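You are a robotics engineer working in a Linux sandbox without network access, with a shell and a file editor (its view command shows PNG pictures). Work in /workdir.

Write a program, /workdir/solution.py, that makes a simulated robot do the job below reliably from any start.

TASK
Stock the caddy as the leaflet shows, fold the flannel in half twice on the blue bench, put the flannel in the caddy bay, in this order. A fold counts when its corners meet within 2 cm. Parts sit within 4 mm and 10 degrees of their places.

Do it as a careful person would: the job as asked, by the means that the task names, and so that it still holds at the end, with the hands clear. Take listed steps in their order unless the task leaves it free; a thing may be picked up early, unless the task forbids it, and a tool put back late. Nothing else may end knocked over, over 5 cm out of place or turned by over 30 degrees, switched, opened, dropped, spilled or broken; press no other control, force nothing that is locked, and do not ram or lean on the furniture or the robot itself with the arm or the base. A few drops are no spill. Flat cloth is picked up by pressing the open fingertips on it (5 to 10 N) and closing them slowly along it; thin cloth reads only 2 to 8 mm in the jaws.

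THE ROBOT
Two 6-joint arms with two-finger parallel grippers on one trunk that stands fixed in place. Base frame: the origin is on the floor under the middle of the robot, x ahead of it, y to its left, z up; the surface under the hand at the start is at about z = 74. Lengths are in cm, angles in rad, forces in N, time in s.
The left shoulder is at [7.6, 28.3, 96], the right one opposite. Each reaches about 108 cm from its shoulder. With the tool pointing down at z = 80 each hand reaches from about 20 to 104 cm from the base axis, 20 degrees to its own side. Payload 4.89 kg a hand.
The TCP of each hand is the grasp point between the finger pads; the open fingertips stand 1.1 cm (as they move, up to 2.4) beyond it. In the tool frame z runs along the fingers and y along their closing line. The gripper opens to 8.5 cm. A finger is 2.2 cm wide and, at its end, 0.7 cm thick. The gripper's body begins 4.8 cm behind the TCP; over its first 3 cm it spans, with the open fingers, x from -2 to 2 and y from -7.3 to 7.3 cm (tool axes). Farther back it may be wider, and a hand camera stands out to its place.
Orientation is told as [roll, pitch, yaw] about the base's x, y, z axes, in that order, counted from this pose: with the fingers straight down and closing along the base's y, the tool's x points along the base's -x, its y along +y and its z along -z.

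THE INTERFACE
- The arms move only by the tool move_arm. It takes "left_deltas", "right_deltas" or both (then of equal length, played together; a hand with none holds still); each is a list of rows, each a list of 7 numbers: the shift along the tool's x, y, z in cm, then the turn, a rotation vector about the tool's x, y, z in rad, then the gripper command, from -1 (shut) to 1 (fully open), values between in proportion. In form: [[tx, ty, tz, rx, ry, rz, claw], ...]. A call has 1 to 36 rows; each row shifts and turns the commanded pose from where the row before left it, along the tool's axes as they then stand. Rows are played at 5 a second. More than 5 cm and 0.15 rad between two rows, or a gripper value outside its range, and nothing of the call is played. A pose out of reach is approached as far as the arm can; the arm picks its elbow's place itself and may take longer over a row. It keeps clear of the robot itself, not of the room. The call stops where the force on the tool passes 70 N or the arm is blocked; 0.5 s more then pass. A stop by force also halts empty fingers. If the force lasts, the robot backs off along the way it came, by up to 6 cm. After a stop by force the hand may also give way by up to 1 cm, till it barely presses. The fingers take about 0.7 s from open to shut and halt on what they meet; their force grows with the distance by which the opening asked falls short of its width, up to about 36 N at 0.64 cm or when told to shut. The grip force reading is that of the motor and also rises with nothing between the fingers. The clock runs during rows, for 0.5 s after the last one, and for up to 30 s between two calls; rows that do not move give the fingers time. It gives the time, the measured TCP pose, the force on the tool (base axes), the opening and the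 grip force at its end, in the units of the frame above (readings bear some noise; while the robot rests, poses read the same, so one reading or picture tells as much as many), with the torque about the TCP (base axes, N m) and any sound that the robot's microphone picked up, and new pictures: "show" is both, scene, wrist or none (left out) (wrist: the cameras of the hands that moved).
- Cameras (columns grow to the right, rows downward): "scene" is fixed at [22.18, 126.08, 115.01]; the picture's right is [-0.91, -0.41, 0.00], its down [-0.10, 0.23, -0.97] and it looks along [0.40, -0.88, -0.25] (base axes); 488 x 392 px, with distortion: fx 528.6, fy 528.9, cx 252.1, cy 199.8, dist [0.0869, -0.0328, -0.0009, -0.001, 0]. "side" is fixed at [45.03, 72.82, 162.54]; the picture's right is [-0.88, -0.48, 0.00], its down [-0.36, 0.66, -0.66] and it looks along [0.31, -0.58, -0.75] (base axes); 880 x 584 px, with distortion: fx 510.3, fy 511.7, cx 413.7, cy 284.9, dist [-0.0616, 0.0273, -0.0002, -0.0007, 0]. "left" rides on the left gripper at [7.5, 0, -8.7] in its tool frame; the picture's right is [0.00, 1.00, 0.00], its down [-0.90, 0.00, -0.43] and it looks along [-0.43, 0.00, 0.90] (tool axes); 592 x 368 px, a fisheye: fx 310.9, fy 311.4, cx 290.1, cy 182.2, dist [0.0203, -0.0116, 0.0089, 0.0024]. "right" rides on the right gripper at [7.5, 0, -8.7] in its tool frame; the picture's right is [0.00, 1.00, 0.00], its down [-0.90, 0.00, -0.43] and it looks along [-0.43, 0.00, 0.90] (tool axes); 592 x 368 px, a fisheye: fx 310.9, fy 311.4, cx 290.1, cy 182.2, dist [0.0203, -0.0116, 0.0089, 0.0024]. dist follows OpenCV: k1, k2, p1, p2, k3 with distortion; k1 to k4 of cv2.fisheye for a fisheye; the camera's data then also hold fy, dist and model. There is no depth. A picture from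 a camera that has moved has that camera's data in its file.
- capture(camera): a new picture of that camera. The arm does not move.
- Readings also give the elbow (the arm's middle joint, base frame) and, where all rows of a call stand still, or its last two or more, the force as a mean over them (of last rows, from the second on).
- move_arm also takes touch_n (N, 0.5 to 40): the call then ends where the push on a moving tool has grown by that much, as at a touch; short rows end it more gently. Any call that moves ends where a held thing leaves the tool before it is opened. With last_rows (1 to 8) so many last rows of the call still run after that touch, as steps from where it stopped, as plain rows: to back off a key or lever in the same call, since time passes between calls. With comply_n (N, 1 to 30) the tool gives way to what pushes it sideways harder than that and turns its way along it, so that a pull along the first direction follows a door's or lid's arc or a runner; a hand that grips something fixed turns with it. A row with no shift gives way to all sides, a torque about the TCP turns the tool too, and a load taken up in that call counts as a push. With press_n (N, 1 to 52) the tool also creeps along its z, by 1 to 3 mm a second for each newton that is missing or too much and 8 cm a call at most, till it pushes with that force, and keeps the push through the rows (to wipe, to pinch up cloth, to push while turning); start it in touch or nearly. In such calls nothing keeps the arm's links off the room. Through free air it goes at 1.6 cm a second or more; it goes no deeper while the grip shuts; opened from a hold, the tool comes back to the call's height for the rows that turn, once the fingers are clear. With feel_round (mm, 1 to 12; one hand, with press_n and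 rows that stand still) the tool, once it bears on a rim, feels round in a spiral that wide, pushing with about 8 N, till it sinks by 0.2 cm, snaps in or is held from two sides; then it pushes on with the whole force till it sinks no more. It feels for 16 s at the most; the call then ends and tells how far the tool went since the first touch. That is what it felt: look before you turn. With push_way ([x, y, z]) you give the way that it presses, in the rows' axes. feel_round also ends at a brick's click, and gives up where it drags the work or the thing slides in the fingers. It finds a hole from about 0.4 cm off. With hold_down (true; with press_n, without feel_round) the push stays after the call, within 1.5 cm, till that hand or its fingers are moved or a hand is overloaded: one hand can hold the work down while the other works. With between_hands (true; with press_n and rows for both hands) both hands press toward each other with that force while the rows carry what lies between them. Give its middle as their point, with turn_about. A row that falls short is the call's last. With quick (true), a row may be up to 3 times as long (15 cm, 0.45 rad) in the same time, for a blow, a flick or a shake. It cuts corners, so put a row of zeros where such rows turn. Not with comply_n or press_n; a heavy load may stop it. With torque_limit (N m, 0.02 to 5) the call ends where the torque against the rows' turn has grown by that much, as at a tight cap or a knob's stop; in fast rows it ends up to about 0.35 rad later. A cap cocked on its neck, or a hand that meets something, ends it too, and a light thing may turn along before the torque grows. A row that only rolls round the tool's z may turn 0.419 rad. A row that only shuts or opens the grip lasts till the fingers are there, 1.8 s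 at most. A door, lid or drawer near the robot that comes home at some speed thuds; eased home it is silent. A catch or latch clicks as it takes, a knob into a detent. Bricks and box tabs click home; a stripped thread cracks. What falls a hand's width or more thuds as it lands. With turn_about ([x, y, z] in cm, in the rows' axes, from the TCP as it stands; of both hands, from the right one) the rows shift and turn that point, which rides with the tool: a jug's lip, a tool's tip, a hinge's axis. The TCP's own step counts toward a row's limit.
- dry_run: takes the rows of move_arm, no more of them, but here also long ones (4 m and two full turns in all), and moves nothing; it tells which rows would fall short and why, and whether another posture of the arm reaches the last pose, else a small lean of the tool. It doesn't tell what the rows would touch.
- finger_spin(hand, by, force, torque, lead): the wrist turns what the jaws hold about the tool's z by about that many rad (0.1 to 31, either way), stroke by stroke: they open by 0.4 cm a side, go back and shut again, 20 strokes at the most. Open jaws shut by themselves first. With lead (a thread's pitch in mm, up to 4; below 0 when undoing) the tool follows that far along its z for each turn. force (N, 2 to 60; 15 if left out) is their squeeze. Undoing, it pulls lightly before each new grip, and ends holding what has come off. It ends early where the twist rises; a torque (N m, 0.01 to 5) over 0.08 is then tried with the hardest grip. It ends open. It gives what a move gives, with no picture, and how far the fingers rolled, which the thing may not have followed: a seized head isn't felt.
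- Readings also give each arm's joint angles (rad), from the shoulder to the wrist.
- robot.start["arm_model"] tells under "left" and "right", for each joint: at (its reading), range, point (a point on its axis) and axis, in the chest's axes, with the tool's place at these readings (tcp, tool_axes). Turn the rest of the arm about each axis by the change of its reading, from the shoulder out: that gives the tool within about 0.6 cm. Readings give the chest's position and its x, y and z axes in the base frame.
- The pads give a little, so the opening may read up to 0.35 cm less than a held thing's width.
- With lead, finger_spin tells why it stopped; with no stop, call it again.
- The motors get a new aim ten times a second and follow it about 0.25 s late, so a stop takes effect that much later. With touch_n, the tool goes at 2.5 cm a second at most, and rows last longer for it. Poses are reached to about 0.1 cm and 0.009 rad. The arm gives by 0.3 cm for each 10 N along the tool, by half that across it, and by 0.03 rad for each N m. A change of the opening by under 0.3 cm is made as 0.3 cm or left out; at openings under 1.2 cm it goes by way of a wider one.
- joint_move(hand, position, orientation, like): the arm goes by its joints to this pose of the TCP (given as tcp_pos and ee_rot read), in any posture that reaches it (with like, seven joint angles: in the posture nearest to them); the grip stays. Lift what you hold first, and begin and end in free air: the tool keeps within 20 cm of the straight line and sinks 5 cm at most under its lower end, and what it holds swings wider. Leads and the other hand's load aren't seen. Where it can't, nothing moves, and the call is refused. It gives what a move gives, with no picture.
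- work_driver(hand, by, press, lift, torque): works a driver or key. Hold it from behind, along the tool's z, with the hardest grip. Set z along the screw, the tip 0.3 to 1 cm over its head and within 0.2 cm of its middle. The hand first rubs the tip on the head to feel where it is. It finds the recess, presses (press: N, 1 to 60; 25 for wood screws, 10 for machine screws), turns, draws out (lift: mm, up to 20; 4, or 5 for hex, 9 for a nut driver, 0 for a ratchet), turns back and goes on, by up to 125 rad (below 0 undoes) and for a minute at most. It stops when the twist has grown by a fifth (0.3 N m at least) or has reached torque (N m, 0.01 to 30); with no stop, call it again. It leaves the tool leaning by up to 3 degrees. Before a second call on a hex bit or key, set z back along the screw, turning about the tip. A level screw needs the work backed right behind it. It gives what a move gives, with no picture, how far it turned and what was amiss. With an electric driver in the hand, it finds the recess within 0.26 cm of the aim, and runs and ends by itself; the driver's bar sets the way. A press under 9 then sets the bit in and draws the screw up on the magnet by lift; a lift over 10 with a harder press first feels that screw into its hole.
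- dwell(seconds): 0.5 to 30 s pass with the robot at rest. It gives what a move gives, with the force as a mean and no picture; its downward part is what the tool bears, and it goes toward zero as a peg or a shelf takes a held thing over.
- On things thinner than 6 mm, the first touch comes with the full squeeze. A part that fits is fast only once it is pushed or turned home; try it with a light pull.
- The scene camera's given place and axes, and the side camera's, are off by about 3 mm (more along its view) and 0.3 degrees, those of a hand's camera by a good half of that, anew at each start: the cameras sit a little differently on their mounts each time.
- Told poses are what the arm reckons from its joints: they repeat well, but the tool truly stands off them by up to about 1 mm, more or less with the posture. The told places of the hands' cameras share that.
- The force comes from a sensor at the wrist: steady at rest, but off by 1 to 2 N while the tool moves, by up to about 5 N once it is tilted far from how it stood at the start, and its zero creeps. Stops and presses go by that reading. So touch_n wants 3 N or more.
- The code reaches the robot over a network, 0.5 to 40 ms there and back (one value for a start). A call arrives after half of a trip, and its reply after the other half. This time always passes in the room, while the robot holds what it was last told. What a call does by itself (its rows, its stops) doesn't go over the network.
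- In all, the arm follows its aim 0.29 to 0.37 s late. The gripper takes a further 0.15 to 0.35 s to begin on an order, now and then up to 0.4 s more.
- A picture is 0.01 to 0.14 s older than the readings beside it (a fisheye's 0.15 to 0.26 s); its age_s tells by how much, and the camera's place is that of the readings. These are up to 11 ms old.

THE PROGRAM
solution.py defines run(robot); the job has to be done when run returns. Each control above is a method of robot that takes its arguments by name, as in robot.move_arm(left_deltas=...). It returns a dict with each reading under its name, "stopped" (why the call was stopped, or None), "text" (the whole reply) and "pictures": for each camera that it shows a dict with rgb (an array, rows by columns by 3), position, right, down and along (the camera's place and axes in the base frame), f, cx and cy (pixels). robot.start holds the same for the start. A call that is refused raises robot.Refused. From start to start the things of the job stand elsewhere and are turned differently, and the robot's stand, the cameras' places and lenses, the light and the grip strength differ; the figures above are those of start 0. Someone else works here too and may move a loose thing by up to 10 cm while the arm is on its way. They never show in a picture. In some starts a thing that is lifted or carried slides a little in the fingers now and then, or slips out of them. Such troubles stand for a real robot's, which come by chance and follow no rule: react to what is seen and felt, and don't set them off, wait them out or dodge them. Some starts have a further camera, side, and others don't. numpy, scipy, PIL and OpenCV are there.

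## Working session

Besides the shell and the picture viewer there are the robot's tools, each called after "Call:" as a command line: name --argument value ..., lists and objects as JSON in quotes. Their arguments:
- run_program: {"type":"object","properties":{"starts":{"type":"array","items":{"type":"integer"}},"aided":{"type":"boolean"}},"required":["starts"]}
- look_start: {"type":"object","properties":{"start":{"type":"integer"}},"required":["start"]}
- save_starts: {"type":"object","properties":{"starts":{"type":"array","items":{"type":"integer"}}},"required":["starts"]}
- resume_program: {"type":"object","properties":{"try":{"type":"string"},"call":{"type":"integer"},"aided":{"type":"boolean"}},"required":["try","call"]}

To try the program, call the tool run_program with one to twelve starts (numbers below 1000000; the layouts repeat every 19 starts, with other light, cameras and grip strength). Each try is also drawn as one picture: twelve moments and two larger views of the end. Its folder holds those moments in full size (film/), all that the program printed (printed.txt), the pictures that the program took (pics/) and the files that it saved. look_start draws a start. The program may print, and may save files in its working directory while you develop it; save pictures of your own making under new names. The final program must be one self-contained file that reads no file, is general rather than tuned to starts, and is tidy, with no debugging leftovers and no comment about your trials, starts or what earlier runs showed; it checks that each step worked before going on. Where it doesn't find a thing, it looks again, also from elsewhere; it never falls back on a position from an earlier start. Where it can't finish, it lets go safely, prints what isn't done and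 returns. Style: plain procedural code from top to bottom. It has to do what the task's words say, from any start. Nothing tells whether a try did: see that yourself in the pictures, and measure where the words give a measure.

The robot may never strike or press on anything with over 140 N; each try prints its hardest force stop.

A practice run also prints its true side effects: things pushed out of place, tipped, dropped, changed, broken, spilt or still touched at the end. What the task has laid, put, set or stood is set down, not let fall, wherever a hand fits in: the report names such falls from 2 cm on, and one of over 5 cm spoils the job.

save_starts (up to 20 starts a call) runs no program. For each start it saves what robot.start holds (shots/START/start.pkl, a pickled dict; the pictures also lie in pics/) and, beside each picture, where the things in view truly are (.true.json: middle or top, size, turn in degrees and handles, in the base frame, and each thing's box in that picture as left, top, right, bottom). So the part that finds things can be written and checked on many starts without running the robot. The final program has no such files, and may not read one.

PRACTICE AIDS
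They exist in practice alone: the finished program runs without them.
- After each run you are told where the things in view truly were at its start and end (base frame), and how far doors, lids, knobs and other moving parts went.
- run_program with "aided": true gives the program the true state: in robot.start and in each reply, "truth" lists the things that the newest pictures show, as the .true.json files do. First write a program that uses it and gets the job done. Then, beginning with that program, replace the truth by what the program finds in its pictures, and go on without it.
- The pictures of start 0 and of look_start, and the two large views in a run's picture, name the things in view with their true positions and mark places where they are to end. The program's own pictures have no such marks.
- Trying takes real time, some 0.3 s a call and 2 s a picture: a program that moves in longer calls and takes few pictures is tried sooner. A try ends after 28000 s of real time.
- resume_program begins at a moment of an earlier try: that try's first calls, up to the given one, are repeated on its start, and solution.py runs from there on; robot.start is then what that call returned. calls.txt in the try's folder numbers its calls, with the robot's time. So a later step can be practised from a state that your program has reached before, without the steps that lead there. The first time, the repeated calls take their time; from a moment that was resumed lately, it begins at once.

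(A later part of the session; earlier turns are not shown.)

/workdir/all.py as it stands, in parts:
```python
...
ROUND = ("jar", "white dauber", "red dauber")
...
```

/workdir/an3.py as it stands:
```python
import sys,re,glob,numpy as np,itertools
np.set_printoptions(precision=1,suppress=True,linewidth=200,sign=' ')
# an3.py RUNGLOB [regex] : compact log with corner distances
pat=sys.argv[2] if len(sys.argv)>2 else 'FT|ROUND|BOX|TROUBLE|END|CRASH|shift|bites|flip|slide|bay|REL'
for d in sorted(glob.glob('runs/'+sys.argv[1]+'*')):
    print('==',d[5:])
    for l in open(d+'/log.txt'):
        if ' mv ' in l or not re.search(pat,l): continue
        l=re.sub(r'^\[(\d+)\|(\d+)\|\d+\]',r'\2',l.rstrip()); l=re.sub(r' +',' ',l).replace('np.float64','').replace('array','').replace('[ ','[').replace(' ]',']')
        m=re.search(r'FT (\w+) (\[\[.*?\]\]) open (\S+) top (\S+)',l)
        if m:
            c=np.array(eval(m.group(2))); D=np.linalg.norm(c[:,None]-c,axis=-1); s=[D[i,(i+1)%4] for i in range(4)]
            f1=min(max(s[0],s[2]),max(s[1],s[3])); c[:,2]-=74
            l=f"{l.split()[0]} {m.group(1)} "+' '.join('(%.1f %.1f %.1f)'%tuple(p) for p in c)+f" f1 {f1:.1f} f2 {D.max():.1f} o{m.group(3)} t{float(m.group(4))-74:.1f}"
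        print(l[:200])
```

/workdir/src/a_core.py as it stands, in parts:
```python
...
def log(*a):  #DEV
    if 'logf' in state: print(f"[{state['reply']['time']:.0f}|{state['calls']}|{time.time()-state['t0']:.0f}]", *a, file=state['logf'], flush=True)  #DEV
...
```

```bash
cd /workdir; cat src/f_handle.py src/g_spread.py
```

```text
# ---------------------------------------------------------------- handling the flannel

TIP = 2.4
NIP = 3.6
LIP = 0.75
LAYER = 0.11


def tip_of(hand):
    return place_of(hand) + TIP * axes_of(hand)[:, 2]


def holds(hand):
    return state["asked"][hand] == 0 and opening(hand) > 0.045 and not state["lost"][hand]


def standing(xy, height, yaw, lean):
    axes = tool_axes(yaw, lean)
    return at_height(xy, BENCH_Z + height) - TIP * axes[:, 2], axes


def tip_pose(hand, xy, height, yaw, tilt):
    """The pose that has the fingertips there, tilted as asked, and leaning outward no more than the arm needs; or None."""
    away = outward(hand, xy)
    plane = bearing(away) + 0.17 * SIDE[hand]
    yaw = min(max(yaw, plane - 2.55, -3.0), plane + 2.55, 3.0)
    for lean in np.arange(0.0, 1.4, 0.03):
        if lean and np.linalg.norm(tilt + lean * away) > max(min(0.62 + 0.03 * height, 1.1), np.linalg.norm(tilt)):
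            break
        pose = standing(xy, height, yaw, tilt + lean * away)
        if spare_reach(hand, *pose) > 1.5:
            return pose
    return None


def tip_poses(points, slack=20):
    """Poses for (xy, height, yaw, tilt) of one hand or both.

    Two hands lean apart as far as they must to keep clear. What is out of reach is drawn nearer as a whole, by `slack` at most.
    """
    middle = np.mean([point[0][:2] for point in points.values()], 0)
    for short in range(slack + 1):
        for apart in np.arange(0.0, 0.65, 0.05):
            poses = {hand: tip_pose(hand, xy[:2] - short * unit(middle), height, yaw, tilt + apart * unit(middle - xy[:2]))
                     for hand, (xy, height, yaw, tilt) in points.items()}
            if not all(poses.values()):
                break
            if len(poses) == 1 or gap_between(*(arm_balls(hand, *pose) for hand, pose in poses.items())) > 1.5:
                if short: log("SHORT", short, points)  #DEV
                return poses
    raise Trouble("the hands cannot reach that far")


def guide(ways, **options):
    """Takes the fingertips through lists of (xy, height over the bench, yaw, tilt)."""
    stages = [tip_poses(dict(zip(ways, points))) for points in zip(*ways.values())]
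    return travel({hand: [stage[hand] for stage in stages] for hand in ways}, **options)


def carry(ways, step=2.5, rest=1):
    """Guides the fingertips, and checks that the flannel came along."""
    arrived = guide(ways, step=step, rest=rest)
    if not all(holds(hand) for hand in ways):
        raise Trouble("the flannel slipped out of the fingers")
    if not arrived:
        raise Trouble("an arm was stopped while it carried the flannel")


def pinch_choices(hand, xy, inward, yaw_wish, turns):
    """(cost, pose) for the ways to stand both fingertips round this place, closing along `inward` but for a turn."""
    choices = []
    for turn in turns:
        for flip in (-math.pi / 2, math.pi / 2):
            yaw = wrap(bearing(inward) + flip + turn)
            for lean in np.arange(-0.56, 0.57, 0.07):
                position, axes = standing(xy, 0.0, yaw, lean * heading(yaw) + LAYER / NIP * inward)
                if abs(yaw) < 2.9 and abs(yaw - yaw_wish) < 3.7 and spare_reach(hand, position + 3 * UP, axes) > 0.7:
                    choices.append((abs(turn) + abs(lean) + 2 * lean ** 2 + 0.1 * abs(yaw - yaw_wish), (position, axes)))
    return sorted(choices, key=lambda choice: choice[0])


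def plan_pinch(spots, yaw_wishes, turns):
    """The cheapest way to pinch the flannel's edge at (xy, way inward) with one hand or both, as (cost, poses).

    One fingertip comes down on the bench just outside the edge, the other on the cloth.
    """
    tips = np.array([xy - LIP * inward for xy, inward in spots.values()])
    room = np.minimum(map_value(state["room"], tips), 3.0 * map_value(state["inside"], tips))
    crowding = 0.4 * np.maximum(5.0 - room, 0).sum() if room.min() > 1.2 else math.inf
    choices = {hand: pinch_choices(hand, xy + (NIP / 2 - LIP) * inward, inward, yaw_wishes[hand], turns)[:40]
               for hand, (xy, inward) in spots.items()}
    if len(spots) == 1:
        return next(((cost + crowding, {hand: pose}) for hand in spots for cost, pose in choices[hand]), (math.inf, None))
    left, right = ([(cost, pose, arm_balls(hand, *pose)) for cost, pose in choices[hand]] for hand in HANDS)
    for first, second in sorted(((first, second) for first in left for second in right), key=lambda pair: pair[0][0] + pair[1][0]):
        if gap_between(first[2], second[2]) > 1.5:
            return first[0] + second[0] + crowding, {"left": first[1], "right": second[1]}
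    return math.inf, None


def pinch(poses, width, press):
    """Presses the open fingertips on the cloth and closes them slowly. Gives the hands that caught none of it."""
    for hand, (position, axes) in poses.items():
        move(hand, position - 0.6 * UP, axes, step=0.3, touch_n=3.0)
    hs = {h: round(place_of(h)[2] - poses[h][0][2], 2) for h in poses}  #DEV
    widths = [width, width, *np.arange(width, 0.8, -0.35), 0.0, 0.0]
    play({hand: [(*state["pose"][hand], opened) for opened in widths] for hand in poses}, press_n=press)
    for h in poses: log("PINCH", h, tip_of(h)[:2], width, "h", hs[h], "w", opening(h), state["reply"][h + "_grip_force"], "ypl", np.r_[yaw_and_lean(axes_of(h))])  #DEV
    return [hand for hand in poses if not holds(hand)]


def come_over(poses, width, height):
    """Brings the open hands, each from its own side, to `height` above these poses."""
    aside = 7.0 * (len(poses) - 1) * np.array([0, 1, 0])
    first = tip_poses({hand: (position + TIP * axes[:, 2] + SIDE[hand] * aside, height + 7.0, *yaw_and_lean(axes))
                       for hand, (position, axes) in poses.items()})
    if not travel({hand: [(*first[hand], width), (position + height * UP, axes)] for hand, (position, axes) in poses.items()}, step=3.5, rest=2):
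        raise Trouble("an arm was stopped on its way to the flannel")


def edge_shift(hand, xy, inward):
    """Looks how far inward of this place the flannel's edge really is."""
    points, real = flannel_outline([look(hand)])
    depth, aside = (points - xy) @ inward, (points - xy) @ across(inward)
    near = real & (np.abs(depth) < 2.0) & (np.abs(aside) < 1.2)
    if near.sum() < 8:
        raise Trouble("the flannel is not where it was")
    log("edge shift", hand, depth[near].min().round(2), np.median(depth[near]).round(2))  #DEV
    return np.percentile(depth[near], 20)


def take(spots, poses):
    """Pinches the flannel's edge with each of these hands, a second time harder where the first catches nothing."""
    if poses is None:
        raise Trouble("the flannel is out of reach")
    state.update({("inward", hand): bearing(inward) for hand, (_, inward) in spots.items()})
    come_over(poses, NIP, 6.5)
    poses = {hand: (position + at_height(edge_shift(hand, *spots[hand]) * spots[hand][1], 0.0), axes) for hand, (position, axes) in poses.items()}
    travel({hand: [(position + 2.5 * UP,)] for hand, (position, _) in poses.items()}, step=1.5)
    missed = pinch(poses, NIP, 7.0)
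    if missed:
        travel({hand: [(place_of(hand) + 1.5 * UP,), (None, None, NIP + 1.0)] for hand in missed}, step=1.5, rest=2)
        missed = pinch({hand: poses[hand] for hand in missed}, NIP + 1.0, 10.0)
    if missed:
        raise Trouble("the fingers did not catch the flannel")


def withdraw(*hands):
    """Draws the fingers back along their length, then up and apart."""
    travel({hand: [(place_of(hand) - 3.0 * axes_of(hand)[:, 2] + UP,)] for hand in hands}, step=1.8)
    aside = 6.0 * (len(hands) - 1)
    guide({hand: [(tip_of(hand)[:2] + aside * SIDE[hand] * LEFT, 13.0, yaw_of(hand), 0.0)] for hand in hands}, step=2.5)


def release(*hands):
    travel({hand: [(None, None, 1.4), (place_of(hand) + 0.4 * UP, None, 2.8)] for hand in hands}, rest=3)
    withdraw(*hands)


def strip(way, runs, half_widths):
    """Points that cover a shape which lies along `way` and has these half widths."""
    return np.array([run * way + side * across(way) for run in np.linspace(runs[0], runs[-1], 2 + int((runs[-1] - runs[0]) / 2))
                     for side in np.linspace(-1, 1, 11) * np.interp(run, runs, half_widths)])


def hold_of(hands, xy, angle):
    """How the hands hold an edge whose middle is at xy and whose cloth lies toward `angle`: (offset aside, yaw against it)."""
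    return {hand: ((tip_of(hand)[:2] - xy) @ across(heading(angle)), yaw_of(hand) - angle) for hand in hands}


def held_at(hold, xy, height, angle, tilt):
    """Where the fingertips are with the held edge's middle at xy, the cloth toward `angle` and the tips tilted that way."""
    return {hand: (xy + aside * across(heading(angle)), height, angle + yaw, tilt * heading(angle)) for hand, (aside, yaw) in hold.items()}


def strain(hold, stages):
    """How far the hands must lean from the tilt asked, and how near they come to things, at the worst of these stages."""
    worst = 0.0
    for stage in stages:
        points = held_at(hold, *stage)
        try:
            poses = tip_poses(points, slack=0)
        except Trouble:
            return math.inf
        for hand, pose in poses.items():
            lean = np.linalg.norm(yaw_and_lean(pose[1])[1] - points[hand][3])
            worst = max(worst, lean / (1.0 + 0.1 * stage[1]) + 0.5 * overlap(arm_balls(hand, *pose), 3.0))
    return worst


def swing(hold, stages, **options):
    """Carries the held edge through stages of (xy of its middle, height, angle of the way into the cloth, tilt)."""
    points = [held_at(hold, *stage) for stage in stages]
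    carry({hand: [point[hand] for point in points] for hand in hold}, **options)
    state.update({("inward", hand): stages[-1][2] for hand in hold})


def hang(hold, start, angle, goal, new_angle, height):
    """Peels the flannel off the bench by the held edge until it hangs free, turns it and brings it to `goal`."""
    toward = unit(state["flannel"] - start)
    peeled = start + 6.6 * toward
    stages = [(start + 1.5 * toward, 5.0, angle, 0.0), (peeled, 22.0, angle, 0.0)]
    stages += [(peeled + share * (goal - peeled), height + 2.0, angle + share * (new_angle - angle), 0.0) for share in (0.25, 0.5, 0.75, 1.0)]
    swing(hold, stages + [(goal, height, new_angle, 0.0)], rest=4)
    ft("hang", True)  #DEV


def best_place(options, shape, stages, margin):
    """Where to lay down what hangs from the hands: near the bench's middle, `margin` clear of things and within easy reach.

    The options are (merit, hold, angle now, angle in which the cloth is to trail), the shape is a strip's runs, half widths and
    offset to the first hand's side, and the stages are (run, height, tilt). Gives the hands' end and the best option.
    """
    places = MAP_XY[::4, ::4].reshape(-1, 2)
    places = places[map_value(state["inside"], places, -9.0) > 0]
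    home = state["front"][0] + 15.0 * AHEAD
    plans = [(-math.inf, None, None)]
    for option in options:
        merit, hold, _, angle = option
        way = heading(angle)
        footprint = strip(way, *shape[:2]) + shape[2] * np.sign(next(iter(hold.values()))[0]) * across(way)
        room = map_value(state["room"], places[:, None] + footprint, 9.0).min(1)
        inside = map_value(state["inside"], places[:, None] + footprint, -9.0).min(1)
        scores = merit + np.minimum(room, margin) + 2 * np.minimum(inside, 2.0) - 0.1 * np.linalg.norm(places + footprint.mean(0) - home, axis=1)
        for _ in range(25):
            score, end = scores.max(), places[scores.argmax()]
            if score < max(plan[0] for plan in plans):
                break
            plans.append((score - 4.0 * strain(hold, [(end + run * way, height, angle, tilt) for run, height, tilt in stages]), end, option))
            plans[-1] += (room[scores.argmax()], inside[scores.argmax()], (score - plans[-1][0]) / 4)  #DEV
            scores[np.linalg.norm(places - end, axis=1) < 3.0] = -math.inf
    plan = max(plans, key=lambda plan: plan[0])
    if plan[1] is None:
        raise Trouble("there is no place in reach to lay the flannel")
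    log("place", plan[1], "angle %.2f room %.1f inside %.1f strain %.2f" % (plan[2][3], *plan[3:]), len(plans)); plan = plan[:3]  #DEV
    return plan[1:]


def lay_down(start, options, shape, margin, tilt):
    """Hangs the flannel from the hands and drags it down onto the bench at the best place. Gives the way that it trails."""
    free = shape[0][-1]
    stages = [(free + 5.5, free + 5.0, 0.0), (0.55 * free + 4.0, 0.55 * free, tilt / 3), (3.0, 2.2, tilt), (0.0, 1.2, tilt)]
    end, (_, hold, angle, new_angle) = best_place(options, shape, stages, margin)
    way = heading(new_angle)
    hang(hold, start, angle, end + stages[0][0] * way, new_angle, free + 3.0)
    state["flannel"] = end + free / 2 * way
    swing(hold, [(end + run * way, height, new_angle, tilt) for run, height, tilt in stages[1:]], step=0.8 + free / 22)
    return way




# ---------------------------------------------------------------- spreading the flannel

HEM = 3.4


def plan_pair(pair):
    """The cheapest way for both hands to take these two spots and then stand side by side, as (cost, spots, poses)."""
    options = [(math.inf, None, None)]
    for first, second in (pair, pair[::-1]):
        turn = wrap(bearing(first[0] - second[0]) - math.pi / 2)
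        if abs(turn) < 1.8:
            spots = {"left": first, "right": second}
            cost, poses = plan_pinch(spots, {hand: turn - SIDE[hand] * math.pi / 2 for hand in HANDS}, (0.0, -0.35, 0.35))
            options.append((cost + 0.3 * abs(turn), spots, poses))
    return min(options, key=lambda option: option[0])


def hold_of_both(about, one_edge):
    """The middle between the hands, the angle away from the robot that is square to them plus `about`, and the hold for that angle.

    Hands that hold `one_edge` each turn their bit of it square to the line between them.
    """
    gap = (tip_of("left") - tip_of("right"))[:2]
    middle, angle = tip_of("right")[:2] + gap / 2, bearing(-across(gap)) + about
    return middle, angle, {hand: (aside, yaw - one_edge * wrap(state["inward", hand] - angle, math.pi))
                           for hand, (aside, yaw) in hold_of(HANDS, middle, angle).items()}


def lay_out(about, one_edge, shape, tilt):
    """Lays the flannel that both hands hold so that it trails away from the robot, or turned by `about`. Gives the way that it trails."""
    middle, angle, hold = hold_of_both(about, one_edge)
    options = [(-2.5 * abs(slant), hold, angle, state["front"][1] + about + slant) for slant in (0.0, -0.25, 0.25, -0.5, 0.5)]
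    return lay_down(middle, options, shape, 5.0, tilt)


def lay_over_edge(offset):
    """Hangs the flannel in front of the bench and draws it up over the near edge, so that no corner tucks under. Gives the way that it trails."""
    middle, angle, hold = hold_of_both(math.pi, True)
    new_angle, run = state["front"][1] + math.pi, LONG_SIDE - HEM + 2.0
    way, place = heading(new_angle), berth(np.array([0.0, 0.0, 0.0, LONG_SIDE, LONG_SIDE]), 0.0, -2.0)[:2]
    end = place + (HEM - LONG_SIDE / 2) * way + offset * across(way)
    log("place", end, "over edge")  #DEV
    hang(hold, middle, angle, end + (run + 6.0) * way, new_angle, LONG_SIDE + 2.0)
    state["flannel"] = place
    stages = ((run + 6.0, LONG_SIDE - 9.0, 0.0), (run / 2, 0.45 * run, 0.15), (3.0, 2.2, 0.5), (0.0, 1.2, 0.5))
    swing(hold, [(end + run * way, height, new_angle, tilt) for run, height, tilt in stages], step=2.0)
    return way


def is_near_edge(left, right, inward):
    """Whether cloth that lies this way from the hands' places is beyond them once they stand side by side."""
    return across(left - right) @ inward < 0


def lay_sheet(offset=0.0):
    """Lays out the flannel that hangs by one edge, with its middle `offset` toward the left hand, and lets go.

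    The sheet is turned over, so that the creases of the pinches stand up and the fingers can stroke them out as they leave.
    """
    near = is_near_edge(tip_of("left")[:2], tip_of("right")[:2], heading(state["inward", "left"]))
    if near:
        way = lay_over_edge(offset)
    else:
        way = lay_out(0.0, True, ((-4.0, LONG_SIDE - 2.0), (LONG_SIDE / 2,) * 2, offset), 0.5)
    state["held"] = [tip_of(hand)[:2] for hand in HANDS]
    log("TURNED near", near); rel("laid", HANDS)  #DEV
    travel({hand: [(None, None, 1.4), (None, None, 3.0)] for hand in HANDS}, rest=2)
    ends = tip_poses({hand: (tip_of(hand)[:2] - 6.0 * way, 0.3, yaw_of(hand), -0.15 * way) for hand in HANDS})
    travel({hand: [(position + at_height(run * way, rise + np.abs(axes[2, :2]) @ (1.1, 2.2)), axes)
                   for run, rise in ((6.0, 0.4), (4.5, 0.1), (0.0, 0.1))] for hand, (position, axes) in ends.items()}, step=0.6)
    rel("swept", HANDS)  #DEV
    withdraw(*HANDS)


def draw_out(hand):
    """Drags the flannel that one hand holds down toward that hand's side. Gives the way that it trails."""
    start, angle = tip_of(hand)[:2], state["inward", hand]
    hold = hold_of([hand], start, angle)
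    twist = hold[hand][1]
    options = [(slant, hold, angle, wrap(math.pi + SIDE[hand] * slant + twist) - twist) for slant in (1.6, 1.3, 1.0, 0.7)]
    return lay_down(start, options, ((0.0, 24.0, 38.5), (3.0, 9.0, 5.0), 0.0), 4.0, 0.2)


def plan_single(hands, points, real, aims):
    """The best pinch on the outline near one of the (aim, merit) and clear of all corners, as (spots, poses)."""
    inward, tips = inward_ways(points), [corner["tip"] for corner in find_corners(points, real)] + [np.zeros(2)]
    usable = ndimage.minimum_filter1d(real, 21, mode="wrap") & (np.linalg.norm(points[:, None] - tips, axis=-1).min(1) > INSET)
    worth = np.max([merit - 0.5 * np.linalg.norm(points - aim, axis=1) for aim, merit in aims], 0)
    options = [(-math.inf, None, None)]
    for index in sorted(np.nonzero(usable)[0][::10], key=lambda index: -worth[index]):
        for hand in hands if worth[index] > max(option[0] for option in options) else ():
            spots = {hand: (points[index], inward[index])}
            cost, poses = plan_pinch(spots, {hand: 0.0}, (0.0, -0.3, 0.3, -0.6, 0.6))
            options.append((worth[index] - cost - 0.02 * abs(points[index][1] - 30 * SIDE[hand]), spots, poses))
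    return max(options, key=lambda option: option[0])[1:]


def beside_corners(points, real, near=None):
    """(aim, merit) on the edges that leave the outline's corners, the farther from the tip the better."""
    return [(corner["apex"] + np.clip(length - 2.0, INSET, 8.0) * arm, corner["score"] + 0.15 * min(length, 10.0))
            for corner in find_corners(points, real) if near is None or np.linalg.norm(corner["tip"] - near) < 4.0
            for arm, length in zip(corner["arms"], corner["lengths"])]


def open_out(points, real):
    """Draws the flannel out long, takes its far end with the other hand and lays it down with one fold, so that edges show."""
    spots, poses = plan_single(HANDS, points, real, beside_corners(points, real) + [(points[points[:, 0].argmin()], -2.0)])
    for least in (33.0, 30.0, 25.0):
        if spots is None:
            raise Trouble("no edge of the flannel is in reach")
        hand, = spots
        park(OTHER[hand])
        take(spots, poses)
        way, held = draw_out(hand), tip_of(hand)[:2]
        travel({OTHER[hand]: [(*watching_pose(OTHER[hand], held + 30.0 * way, 32.0), OPEN)]}, step=4.8, rest=2)
        points, real = flannel_outline([look(OTHER[hand])])
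        farthest = points[((points - held) @ way).argmax()]
        spots, poses = plan_single([OTHER[hand]], points, real, beside_corners(points, real, farthest) + [(farthest, -2.0)])
        log("KITE", round(np.linalg.norm(farthest - held), 1), farthest, spots); ft("kite")  #DEV
        if spots and np.linalg.norm(farthest - held) > least and gap_between(
                arm_balls(hand, *state["pose"][hand]), arm_balls(OTHER[hand], *poses[OTHER[hand]])) > 3.0:
            take(spots, poses)
            lay_out(math.pi, False, ((-2.0, 4.0, 26.0), (21.0, 20.0, 6.0), 0.0), 0.05)
            state["held"] = [tip_of(hand)[:2] for hand in HANDS]
            release(*HANDS)
            return
        release(hand)


def was_held(edge):
    """Whether this is the line by which the flannel was last laid out."""
    if "held" not in state:
        return False
    first, second = state["held"]
    return all(abs((xy - first) @ across(unit(second - first))) < 4.0 for xy, _ in edge["spots"])


def choose_edge(points, real):
    """The edge that is most worth taking with both hands, with its spots and poses, or None."""
    options = []
    for edge in sorted(find_edges(points, real), key=lambda edge: -edge["span"])[:8]:
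        if edge["span"] > 10.0 and not was_held(edge):
            cost, spots, poses = plan_pair(edge["spots"])
            log("edge", [spot[0] for spot in edge["spots"]], round(edge["span"], 1), edge["whole"], round(edge["score"], 1), round(cost, 1))  #DEV
            if poses:
                merit = min(edge["span"], 21.0) + 8.0 * edge["whole"] + 3.0 * edge["score"]
                merit += 5.0 * is_near_edge(spots["left"][0], *spots["right"])
                options.append((merit - 2.0 * cost, edge, spots, poses))
    return max(options, key=lambda option: option[0])[1:] if options else None


def spread(points, real, afresh):
    """One step toward a flat sheet: lays the flannel out by the best edge that shows, else or `afresh` by two far ends."""
    choice = None if afresh else choose_edge(points, real)
    log("SPREAD", choice and (round(choice[0]["span"], 1), choice[0]["whole"], np.round(choice[0]["insets"], 1)))  #DEV
    if choice is None:
        open_out(points, real)
        return
    edge, spots, poses = choice
    take(spots, poses)
    beyond = 0.0 if edge["whole"] else (SHORT_SIDE + LONG_SIDE) / 4 - INSET - edge["span"] / 2
    lay_sheet(beyond if spots["right"] is edge["spots"][0] else -beyond)


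def let_go_safely():
    """Lowers whatever the hands still hold onto a bare part of the bench, and opens them."""
    holding = [hand for hand in HANDS if holds(hand)]
    if holding:
        park(*set(HANDS) - set(holding))
        shift = at_height(free_spot() - np.mean([tip_of(hand)[:2] for hand in holding], 0), 0.0)
        raised = {hand: at_height(place_of(hand), max(place_of(hand)[2], BENCH_Z + 14)) for hand in holding}
        travel({hand: [(raised[hand],), (raised[hand] + shift,)] for hand in holding}, step=2.5)
        travel({hand: [(at_height(place_of(hand), BENCH_Z + TIP + 0.5),)] for hand in holding}, step=0.5, touch_n=4.0)
        travel({hand: [(None, None, min(opening(hand) + 2.5, OPEN))] for hand in holding}, rest=3)
        withdraw(*holding)


def lower_flannel():
    """After a mishap: lays down what the hands still hold, and takes them up."""
    holding = [hand for hand in HANDS if holds(hand)]
    empty = [hand for hand in HANDS if hand not in holding]
    if empty:
        travel({hand: [(None, None, max(state["asked"][hand], 3.0))] for hand in empty}, rest=2)
        travel({hand: [(place_of(hand) - 4.0 * axes_of(hand)[:, 2] + 4.0 * UP,)] for hand in empty}, step=2.0)
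        park(*empty)
    try:
        if len(holding) == 2:
            lay_sheet()
        elif holding:
            draw_out(*holding)
            release(*holding)
    except Trouble:
        let_go_safely()
```

```bash
cd /workdir; cat > an4.py <<'E'
import sys,re,glob,numpy as np
np.set_printoptions(precision=1,suppress=True,linewidth=220,sign=' ',floatmode='fixed')
def parse(d):
    ev=[]
    for l in open(d+'/log.txt'):
        m=re.search(r'\|(\d+)\|\d+\] FT (\w+) (\[\[.*?\]\]) open (\S+)',l)
        if m: c=np.array(eval(m.group(3))); c[:,2]-=74; ev.append((m.group(2),int(m.group(1)),c,float(m.group(4))))
        m=re.search(r'\|(\d+)\|\d+\] ROUND \d+ folds (\d)',l)
        if m: ev.append(('round',int(m.group(1)),int(m.group(2)),0))
    return ev
def dmax(c): return np.linalg.norm(c[:,None]-c,axis=-1).max()
rows=[]
for d in sorted(glob.glob('runs/045_*')+glob.glob('runs/049_*')+glob.glob('runs/053_*')+glob.glob('runs/05[4-9]_*')+glob.glob('runs/06*')):
    ev=parse(d)
    ov=[(ev[i+1][2],e[1],e[2]) for i,e in enumerate(ev[:-1]) if e[0]=='overview' and ev[i+1][0]=='round']
    # first neat chain 0->1->2
    idx=[i for i in range(1,len(ov)) if ov[i][0]==2 and ov[i-1][0]==1]
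    if not idx: continue
    i2=idx[0]; i1=max(i for i in range(1,i2) if ov[i][0]==1 and ov[i-1][0]==0)
    flat=ov[i1-2][2]; pre1=ov[i1-1][2]; a=ov[i1][2]; b=ov[i1+1][2]; pre2=ov[i2-1][2]; c=ov[i2][2]; e=ov[i2+1][2]; f=ov[i2+2][2] if i2+2<len(ov) else e
    top1=np.argsort(pre1[:,0])[:2]; top2=np.argsort(pre2[:,0])[:2]
    L=[None]*4
    for k in range(4):
        L[{(0,0):0,(1,0):1,(1,1):2,(0,1):3}[(int(k in top1),int(k in top2))]]=k
    if None in L: print(d,'?'); continue
    s1=np.sign(flat[L[0],1]-flat[L[3],1])  # way2 is s1*y on flat sheet
    def f1(x):  # top minus bottom in (way1, outward along the side)
        return np.r_[(x[L[1]]-x[L[0]])[:2]*[1,s1],(x[L[2]]-x[L[3]])[:2]*[1,-s1]]
    mid=ov[i2][2]; 
    # way1 after turn: sign of y
    box=[l for l in open(d+'/log.txt') if re.search(r'\|%d\|\d+\] BOX 2'%ov[i2][1],l)]
    by=float(re.findall(r'-?\d+\.\d*',box[0].split('BOX 2')[1])[1]); s2=np.sign(c[:,1].mean()-by)
    def f2(x):
        y=x[L]; return np.c_[(y[:,:2]-y[:,:2].mean(0))[:,::-1]*[s2,1],y[:,2]]
    print(d[5:].ljust(13),'flat z',flat[L,2],'| f1',f1(a),'sw',f1(b),'z',b[L,2])
    print('      w1',f2(c)[:,0],'w2',f2(c)[:,1],'z',f2(c)[:,2],'%.1f'%dmax(c),'| sw w1',f2(e)[:,0],'w2',f2(e)[:,1],'z',f2(e)[:,2],'%.1f %.1f'%(dmax(e),dmax(f)))
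    rows.append(np.r_[f1(b),f2(e).T.ravel(),f2(c).T.ravel()])
R=np.array(rows); np.set_printoptions(precision=2)
print('median f1',np.median(R[:,:4],0),'sd',R[:,:4].std(0))
print('sw  w1',np.median(R[:,4:8],0),R[:,4:8].std(0),'w2',np.median(R[:,8:12],0),R[:,8:12].std(0),'z',np.median(R[:,12:16],0))
print('raw w1',np.median(R[:,16:20],0),R[:,16:20].std(0),'w2',np.median(R[:,20:24],0),R[:,20:24].std(0),'z',np.median(R[:,24:28],0))
E
python3 an4.py
```

```text
045_start105  flat z [ 0.5  1.2  0.7  0.1] | f1 [-0.4  0.4 -0.3 -0.1] sw [-0.1  0.5 -0.3 -0.2] z [ 0.1  0.2  0.5  0.1]
      w1 [ 0.1 -0.3 -0.1  0.2] w2 [-0.1  0.3  0.5 -0.5] z [ 0.1  0.2  0.9  2.5] 2.5 | sw w1 [-0.2 -0.6  0.0  0.7] w2 [-0.4 -0.0  0.6 -0.1] z [ 0.1  0.1  0.5  2.0] 2.3 2.4
045_start90   flat z [ 1.1  0.5  0.1  0.9] | f1 [-0.6  0.7  1.0 -0.8] sw [-0.6  0.7  1.0 -0.8] z [ 0.4  0.2  0.4  0.1]
      w1 [ 0.5 -0.2  0.2 -0.5] w2 [-0.5  0.3  0.1  0.0] z [ 0.2  0.2  0.3  0.5] 1.1 | sw w1 [ 0.4 -0.3  0.1 -0.1] w2 [-0.5  0.2  0.1  0.2] z [ 0.2  0.2  0.3  0.5] 1.0 1.0
045_start91   flat z [ 0.1  0.2  0.8  0.1] | f1 [-0.9 -0.2  0.1 -0.2] sw [-0.9  0.1  0.1 -0.2] z [ 0.1  0.2  0.5  0.1]
      w1 [ 0.6 -0.2 -0.2 -0.2] w2 [-0.1 -0.0  0.4 -0.2] z [ 0.1  0.3  0.4  1.3] 1.4 | sw w1 [ 0.6 -0.3 -0.3 -0.1] w2 [-0.2 -0.1  0.4 -0.0] z [ 0.1  0.3  0.4  1.4] 1.5 1.5
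045_start92   flat z [ 0.1 -3.0  0.1  1.5] | f1 [ 1.1 -0.5 -1.2 -0.3] sw [ 1.3 -0.6 -0.9 -0.0] z [ 0.1  0.7  1.3  0.1]
      w1 [-0.9  0.2 -0.0  0.7] w2 [ 0.5 -0.0  0.2 -0.7] z [ 0.1  0.2  0.2  1.1] 2.2 | sw w1 [-0.8  0.2  0.1  0.7] w2 [ 0.5 -0.0  0.2 -0.7] z [ 0.1  0.2  0.3  1.1] 2.1 2.1
045_start93   flat z [ 0.1  0.1  0.1  0.1] | f1 [-0.2 -0.5 -0.3  0.5] sw [ 0.2 -0.4 -0.2  0.5] z [ 0.1  1.3  0.5  0.1]
      w1 [ 0.0  0.2 -0.3  0.0] w2 [-0.1 -0.5  0.9 -0.4] z [ 0.1  0.4  0.2  1.5] 1.9 | sw w1 [-0.1  0.1 -0.4  0.3] w2 [-0.2 -0.6  0.8 -0.1] z [ 0.1  0.4  0.2  1.3] 1.6 1.6
045_start95   flat z [ 1.0  1.3  0.1  0.1] | f1 [ 1.2 -0.8  1.5  2.1] sw [ 1.3 -0.5  1.5  2.1] z [ 0.4  0.1  1.7  0.1]
      w1 [-0.4  0.8  0.6 -0.9] w2 [ 0.7  0.3  1.0 -2.0] z [ 0.1  0.1  0.2  1.9] 3.7 | sw w1 [-0.8  0.5  0.4 -0.2] w2 [ 0.5  0.2  0.8 -1.5] z [ 0.1  0.1  0.2  2.6] 3.4 3.4
049_start101  flat z [ 0.1  1.3  0.3  2.0] | f1 [-0.2 -0.6  1.3  1.4] sw [-0.1 -0.2  1.3  1.3] z [ 0.1  0.3  0.8  0.7]
      w1 [ 0.4  0.3  0.3 -1.0] w2 [ 0.1  0.0  1.0 -1.2] z [ 0.1  0.3  0.2  0.6] 2.7 | sw w1 [-0.2 -0.2  0.6 -0.2] w2 [-0.4 -0.2 -0.9  1.6] z [ 0.1  0.3  0.3  0.6] 2.6 2.6
049_start102  flat z [ 0.7  1.7  0.1  2.0] | f1 [-0.1 -0.4 -0.9  0.5] sw [-0.1 -0.3 -0.3  0.6] z [ 0.1  0.3  1.9  1.7]
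      w1 [-0.1 -0.2 -0.0  0.4] w2 [ 0.1 -0.1  0.5 -0.4] z [ 0.1  0.2  0.2  0.3] 1.0 | sw w1 [ 0.2  0.1  0.4 -0.7] w2 [ 0.0  0.2 -0.4  0.0] z [ 0.1  0.2  0.2  0.2] 1.2 1.1
049_start107  flat z [ 0.9  0.1  0.2  1.8] | f1 [-0.5 -0.7  0.4  0.1] sw [-0.2 -0.2  0.4 -0.1] z [ 0.1  1.2  1.3  0.9]
      w1 [ 0.1  0.2  0.0 -0.4] w2 [-0.1  0.0  0.4 -0.4] z [ 0.1  0.5  0.6  0.8] 0.9 | sw w1 [-0.1 -0.1  0.2 -0.1] w2 [-0.0 -0.2 -0.4  0.6] z [ 0.1  0.5  0.6  0.8] 1.1 1.1
049_start96   flat z [ 0.9  1.8  0.6  1.6] | f1 [-0.1 -0.1  1.9 -0.6] sw [-0.1  0.1  1.9 -0.4] z [ 0.1  0.3  0.6  0.6]
      w1 [ 0.3  0.1  0.7 -1.3] w2 [-0.2 -0.2  0.2  0.1] z [ 0.1  0.3  0.4  0.7] 2.0 | sw w1 [-0.4 -0.3 -0.3  0.9] w2 [-0.1  0.0 -0.7  0.7] z [ 0.1  0.3  0.4  0.6] 1.9 1.8
049_start97   flat z [ 0.1  0.1  0.1  0.1] | f1 [-1.9 -1.1 -0.3  0.2] sw [-1.8 -0.7 -0.3  0.2] z [ 0.1  1.7  0.8  0.1]
      w1 [ 0.4 -0.9  0.5 -0.0] w2 [ 0.6 -0.2  0.6 -0.8] z [ 0.1  1.1  1.7  2.9] 3.2 | sw w1 [ 0.1  0.5  0.1 -0.8] w2 [-0.8  0.8 -0.8  0.6] z [ 0.1  1.1  1.7  2.9] 3.3 3.3
049_start98   flat z [ 0.7 -1.8 -1.7  0.1] | f1 [-0.7 -1.0 -0.2  0.1] sw [-1.0 -0.3 -0.2 -0.2] z [ 0.1  1.9  2.3  0.1]
      w1 [ 0.8  0.8 -0.4 -1.2] w2 [-0.1 -0.2  1.1 -0.8] z [ 0.1  0.8  0.5  1.6] 2.6 | sw w1 [-0.6 -0.7  1.0  0.3] w2 [-0.5 -0.4 -0.5  1.4] z [ 0.1  0.9  0.6  1.6] 2.6 2.4
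049_start99   flat z [ 1.1  0.3 -0.1  0.1] | f1 [ 0.5  0.0 -0.1 -0.9] sw [ 0.5  0.2  0.0 -0.8] z [ 0.4  0.7  1.2  0.2]
      w1 [-0.0  0.3 -0.1 -0.1] w2 [-0.0  0.2 -0.1 -0.0] z [ 0.1  0.3  0.4  0.8] 0.7 | sw w1 [ 0.0 -0.1  0.0  0.0] w2 [ 0.0 -0.3  0.1  0.1] z [ 0.1  0.3  0.4  0.7] 0.6 0.7
053_start109  flat z [ 1.0  0.8  2.1  1.7] | f1 [ 1.6 -1.3  0.2 -0.0] sw [ 1.8 -1.1  0.2 -0.0] z [ 0.1  1.0  0.3  0.1]
      w1 [-1.3  0.4  0.1  0.9] w2 [ 0.4 -0.7  1.0 -0.6] z [ 0.1  0.1  0.7  0.3] 2.4 | sw w1 [-1.3  0.3  0.1  0.9] w2 [ 0.4 -0.7  0.9 -0.6] z [ 0.1  0.1  0.5  0.2] 2.5 2.7
053_start110  flat z [ 0.3  1.3  0.1  0.1] | f1 [-0.1 -0.2 -0.4  1.6] sw [ 0.3 -0.2 -0.4  1.2] z [ 0.1  0.1  0.6  0.1]
      w1 [-0.3  0.0  0.1  0.2] w2 [ 0.7  0.2  0.6 -1.4] z [ 0.1  0.1  0.3  1.7] 2.7 | sw w1 [-0.3 -0.1 -0.0  0.5] w2 [ 0.6  0.1  0.5 -1.2] z [ 0.1  0.1  0.3  1.5] 2.4 2.5
053_start111  flat z [ 1.0  0.4  0.1  2.0] | f1 [ 0.2 -0.5  0.4  1.0] sw [ 0.2 -0.4  0.3  0.3] z [ 0.5  0.6  0.7  0.1]
      w1 [ 0.2  0.3  0.2 -0.7] w2 [ 0.4 -0.2  1.1 -1.4] z [ 0.3  0.4  0.6  1.9] 3.0 | sw w1 [-0.2 -0.1  0.0  0.3] w2 [-0.0 -0.6  0.9 -0.2] z [ 0.2  0.3  0.3  1.6] 1.7 1.9
053_start112  flat z [ 0.1  0.1  0.1  0.5] | f1 [ 0.6 -1.0  0.1  0.2] sw [ 0.5 -0.7  0.1  0.3] z [ 0.1  0.9  0.6  0.1]
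      w1 [-0.3  0.0  0.0  0.2] w2 [ 0.1 -0.4  0.5 -0.4] z [ 0.1  0.2  0.2  1.0] 1.2 | sw w1 [-0.6 -0.2  0.0  0.6] w2 [ 0.0 -0.5  0.5 -0.1] z [ 0.1  0.2  0.1  1.0] 1.5 1.6
053_start113  flat z [ 1.8  0.6  0.8  0.7] | f1 [ 0.7 -0.4 -0.7 -0.3] sw [ 1.0 -0.6 -0.8  0.3] z [ 0.1  0.1  1.4  0.8]
      w1 [-0.7  0.2 -0.1  0.7] w2 [ 0.3 -0.4  0.6 -0.7] z [ 0.1  0.1  0.8  0.3] 1.7 | sw w1 [-0.7  0.1 -0.1  0.8] w2 [ 0.3 -0.4  0.6 -0.7] z [ 0.1  0.1  0.7  0.3] 1.8 1.9
053_start114  flat z [ 0.8  1.0  0.5  1.0] | f1 [ 0.9 -0.3  1.0 -0.5] sw [ 1.0 -0.1  1.2 -0.3] z [ 0.4  0.1  1.1  0.1]
      w1 [-0.7  0.1  0.8 -0.1] w2 [-0.0 -0.0  0.4 -0.2] z [ 0.1  0.1  0.3  1.1] 1.6 | sw w1 [-0.9  0.0  0.6  0.3] w2 [-0.1 -0.2  0.3  0.0] z [ 0.1  0.1  0.2  0.6] 1.6 1.6
053_start115  flat z [ 1.0  1.3  0.4  1.6] | f1 [-1.1 -0.5  0.3  0.2] sw [-1.0  0.1  2.7 -1.0] z [ 0.5  0.1  0.1  0.1]
      w1 [ 0.4  0.2  1.0 -1.7] w2 [-0.7  0.6 -0.1  0.3] z [ 0.4  0.1  1.6  1.0] 2.8 | sw w1 [ 0.2  0.3  1.0 -1.7] w2 [-0.9  0.6 -0.2  0.3] z [ 0.2  0.1  1.1  0.9] 2.8 2.7
053_start116  flat z [ 0.5  0.1  0.1  0.1] | f1 [-1.1 -0.2 -0.3  0.2] sw [-0.6 -0.1 -0.1  0.3] z [ 0.1  1.3  1.0  0.1]
      w1 [ 0.2 -0.1 -0.0 -0.1] w2 [-0.0 -0.0  0.5 -0.5] z [ 0.1  0.7  0.9  1.8] 1.8 | sw w1 [-0.6 -0.8  0.5  1.1] w2 [-0.6 -0.5  0.9  0.1] z [ 0.1  0.2  0.1  1.1] 2.2 2.2
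median f1 [-0.10 -0.20  0.10  0.00] sd [ 0.87  0.41  0.90  0.72]
sw  w1 [-0.20 -0.08  0.05  0.30] [ 0.48  0.35  0.38  0.64] w2 [-0.08 -0.20  0.30  0.00] [ 0.40  0.39  0.58  0.72] z [ 0.10  0.20  0.30  1.00]
raw w1 [ 0.12  0.18  0.05 -0.12] [ 0.53  0.36  0.37  0.67] w2 [-0.03 -0.05  0.55 -0.45] [ 0.35  0.29  0.36  0.54] z [ 0.10  0.20  0.40  1.10]
```

```bash
cd /workdir; for s in 053_start109 053_start113 053_start114 049_start96 049_start101 045_start90; do python3 an3.py $s "FT (gripped|top|down|opened|stroked|overview)|REL (down)|bites|shift \[" | awk '/bites/{n++} n==1{print prev; } {prev=$0}' | head -11 | cut -c1-170; echo; done
```

```text
398 overview (86.1 -19.3 1.7) (57.0 -19.6 -0.7) (58.2 13.3 -2.0) (86.2 13.3 1.0) f1 29.2 f2 44.0 o0.94 t1.7
398 bites [1.79 2.06] spots [59.59 10.12] [59.42 -15.97] ends [83.83 9.7] [83.34 -16.38] aside -0.01
404 gripped (86.0 -19.4 1.5) (58.0 -19.2 3.4) (57.8 12.9 3.0) (85.2 13.5 1.0) f1 28.1 f2 42.9 o0.95 t3.4
406 top (85.1 -19.3 1.3) (74.2 -19.6 11.1) (74.3 12.6 11.2) (84.2 13.6 1.0) f1 14.7 f2 36.1 o0.55 t11.2
408 shift [-0.11 0.43] 0.4
412 down (85.1 -19.2 1.3) (83.6 -19.5 3.9) (83.5 12.5 4.3) (84.3 13.6 1.0) f1 3.6 f2 33.2 o0.48 t4.3
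412 REL down left [82.87 9.81 75.47] 0.16
412 REL down right [82.37 -16.21 75.43] 0.16
414 opened (85.2 -19.4 1.1) (85.3 -19.3 1.3) (85.9 12.2 2.0) (84.5 13.6 0.6) f1 2.4 f2 33.0 o0.48 t2.3
416 stroked (85.2 -19.8 0.1) (85.4 -19.8 0.2) (86.2 12.3 1.5) (84.5 13.6 0.4) f1 2.4 f2 33.4 o0.49 t1.8
421 overview (85.2 -19.8 0.1) (85.4 -19.8 0.2) (86.1 12.3 1.8) (84.5 13.6 0.6) f1 2.4 f2 33.4 o0.49 t1.9

422 overview (81.4 -13.6 0.7) (52.8 -12.6 -1.2) (52.5 19.8 -1.3) (81.3 19.1 2.0) f1 29.0 f2 44.2 o0.97 t2.0
422 bites [1.79 2.13] spots [54.64 16.15] [54.54 -9.82] ends [79.17 15.72] [78.3 -10.24] aside -0.01
428 gripped (81.4 -13.6 0.7) (53.0 -12.2 2.4) (53.1 19.3 3.3) (81.1 19.2 1.9) f1 28.5 f2 43.5 o1.0 t3.3
430 top (81.4 -13.6 0.7) (70.1 -12.5 10.7) (70.9 19.0 11.4) (81.1 19.2 1.9) f1 15.1 f2 35.9 o0.58 t11.4
432 shift [-0.13 0.09] 0.39
436 down (81.3 -13.6 0.8) (79.0 -12.6 3.7) (80.7 18.8 4.0) (81.1 19.2 2.0) f1 3.8 f2 32.8 o0.51 t4.1
436 REL down left [79.21 15.71 75.51] 0.19
436 REL down right [78.23 -10.14 75.41] 0.19
438 opened (81.3 -13.6 0.9) (80.2 -12.7 2.4) (82.3 19.3 0.1) (81.6 19.7 0.1) f1 2.1 f2 33.3 o0.51 t2.4
440 stroked (81.4 -13.6 0.7) (80.9 -13.4 0.9) (82.3 19.3 0.1) (81.6 19.7 0.1) f1 0.8 f2 33.3 o0.51 t1.7
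445 overview (81.4 -13.6 0.8) (80.7 -13.3 1.4) (82.3 19.3 0.1) (81.6 19.7 0.1) f1 1.0 f2 33.3 o0.51 t1.8

336 overview (86.3 -17.4 0.8) (57.4 -17.3 -0.6) (58.1 15.7 -1.7) (86.4 15.6 1.0) f1 28.9 f2 43.9 o0.96 t1.3
336 bites [1.77 1.98] spots [59.49 12.08] [59.51 -14.52] ends [84. 12.19] [83.36 -14.4] aside 0.29
342 gripped (86.1 -17.3 0.7) (57.7 -17.1 2.9) (57.2 15.1 2.0) (85.5 16.1 1.0) f1 28.5 f2 43.4 o0.96 t2.9
344 top (86.0 -17.2 0.7) (74.9 -17.2 11.2) (74.6 15.1 10.7) (85.5 16.1 1.0) f1 15.3 f2 36.4 o0.56 t11.2
346 shift [-0.44 0.38] 0.78
350 down (86.0 -17.2 0.7) (83.8 -16.9 4.3) (83.7 15.2 4.0) (85.6 16.1 1.0) f1 4.2 f2 33.3 o0.47 t4.3
350 REL down left [83.91 12.16 75.5] 0.78
350 REL down right [83.23 -14.29 75.5] 0.19
352 opened (86.1 -17.2 0.7) (86.5 -16.5 2.3) (86.8 15.6 1.5) (85.9 16.1 0.1) f1 1.8 f2 33.3 o0.5 t3.2
354 stroked (86.1 -17.3 0.5) (87.0 -17.0 0.1) (87.1 15.7 1.2) (85.9 16.1 0.1) f1 1.7 f2 33.4 o0.5 t1.8
359 overview (86.1 -17.3 0.5) (87.0 -17.0 0.1) (86.9 15.6 1.5) (85.9 16.1 0.1) f1 1.8 f2 33.4 o0.5 t1.8

307 overview (52.4 16.8 -1.7) (80.4 16.7 1.6) (81.8 -16.5 0.9) (52.8 -15.5 1.3) f1 29.0 f2 44.5 o0.97 t1.6
307 bites [1.97 1.96] spots [54.58 13.41] [54.58 -12.61] ends [78.41 13.36] [79.25 -12.66] aside -0.06
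313 gripped (51.7 16.2 1.7) (79.7 17.1 1.6) (81.6 -16.2 0.9) (53.5 -15.8 2.8) f1 28.2 f2 44.1 o0.96 t2.8
315 top (68.7 16.1 11.0) (79.7 17.1 1.6) (81.6 -16.2 0.9) (71.2 -15.8 10.5) f1 14.5 f2 36.2 o0.54 t11.0
317 shift [-0.47 0.09] 0.79
321 down (77.7 16.1 4.5) (79.7 17.1 1.6) (81.6 -16.2 0.8) (80.3 -15.9 3.3) f1 3.7 f2 33.4 o0.47 t4.5
321 REL down left [78.29 13.28 75.5] 0.91
321 REL down right [79.13 -12.68 75.54] 0.17
323 opened (80.9 16.5 3.5) (79.8 17.1 1.6) (81.8 -16.2 0.2) (81.7 -16.0 0.4) f1 2.3 f2 33.4 o0.49 t3.5
325 stroked (82.4 16.7 0.7) (80.5 17.3 0.8) (81.8 -16.2 0.1) (81.7 -16.1 0.3) f1 2.0 f2 33.5 o0.5 t1.6
330 overview (82.4 16.7 0.7) (80.5 17.3 0.8) (81.8 -16.2 0.2) (81.7 -16.1 0.4) f1 2.0 f2 33.5 o0.5 t1.6

400 overview (81.0 -13.6 0.1) (52.4 -12.6 0.5) (52.4 19.7 -1.1) (78.9 17.8 2.2) f1 28.6 f2 43.9 o0.97 t2.2
400 bites [1.77 2.15] spots [54.34 15.9] [54.36 -9.84] ends [78.59 15.77] [78.1 -9.97] aside 0.19
406 gripped (81.0 -13.6 0.1) (53.6 -12.5 3.0) (52.4 19.5 1.9) (78.9 17.8 2.2) f1 27.6 f2 43.8 o0.98 t3.0
408 top (80.9 -13.6 0.1) (70.9 -12.6 10.4) (70.2 19.6 10.7) (78.9 17.8 2.2) f1 14.4 f2 36.5 o0.57 t10.8
410 shift [0.18 -0.26] 0.38
414 down (81.0 -13.6 0.1) (79.8 -12.4 3.0) (79.3 19.4 3.7) (79.0 17.9 2.2) f1 3.4 f2 33.2 o0.51 t3.9
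414 REL down left [78.55 15.77 75.49] 0.17
414 REL down right [78.09 -9.93 75.54] 0.17
416 opened (81.0 -13.6 0.1) (80.7 -13.1 0.3) (81.4 19.3 3.0) (80.5 17.7 2.2) f1 2.0 f2 33.0 o0.51 t3.0
418 stroked (80.6 -13.8 0.1) (80.4 -13.2 0.3) (84.3 19.1 2.9) (83.5 17.8 1.9) f1 1.8 f2 33.2 o0.51 t2.9
423 overview (80.6 -13.8 0.1) (80.4 -13.2 0.3) (85.2 19.2 1.0) (83.9 17.8 0.8) f1 1.9 f2 33.3 o0.51 t1.6

324 overview (57.5 19.9 -1.6) (86.2 19.8 1.1) (86.6 -13.3 0.9) (57.6 -13.4 -1.3) f1 29.1 f2 44.2 o0.96 t1.2
324 bites [1.89 2.03] spots [59.35 15.82] [59.46 -10.69] ends [83.43 16.38] [83.77 -10.13] aside 0.58
330 gripped (58.0 19.5 3.0) (86.2 19.8 1.1) (86.3 -13.5 0.9) (57.6 -13.0 2.8) f1 28.8 f2 43.6 o0.96 t3.0
332 top (74.1 20.0 10.8) (85.4 19.8 1.1) (85.4 -13.6 0.9) (74.1 -12.7 11.0) f1 15.2 f2 36.8 o0.56 t11.0
334 shift [0.39 0.2] 0.4
338 down (83.3 20.1 3.8) (85.4 19.8 1.1) (85.4 -13.6 0.9) (83.3 -12.5 4.1) f1 4.0 f2 33.9 o0.49 t4.1
338 REL down left [82.44 16.37 75.42] 0.16
338 REL down right [82.83 -10.11 75.45] 0.2
340 opened (85.2 20.5 0.2) (85.8 19.8 0.5) (85.5 -13.6 0.8) (85.6 -12.6 2.8) f1 2.2 f2 34.1 o0.51 t2.8
342 stroked (85.2 20.5 0.2) (85.8 19.8 0.5) (85.6 -13.7 0.1) (86.6 -12.9 0.4) f1 1.3 f2 34.2 o0.52 t1.6
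347 overview (85.2 20.5 0.2) (85.8 19.8 0.5) (85.6 -13.7 0.1) (86.6 -12.9 0.4) f1 1.3 f2 34.2 o0.52 t1.6
```

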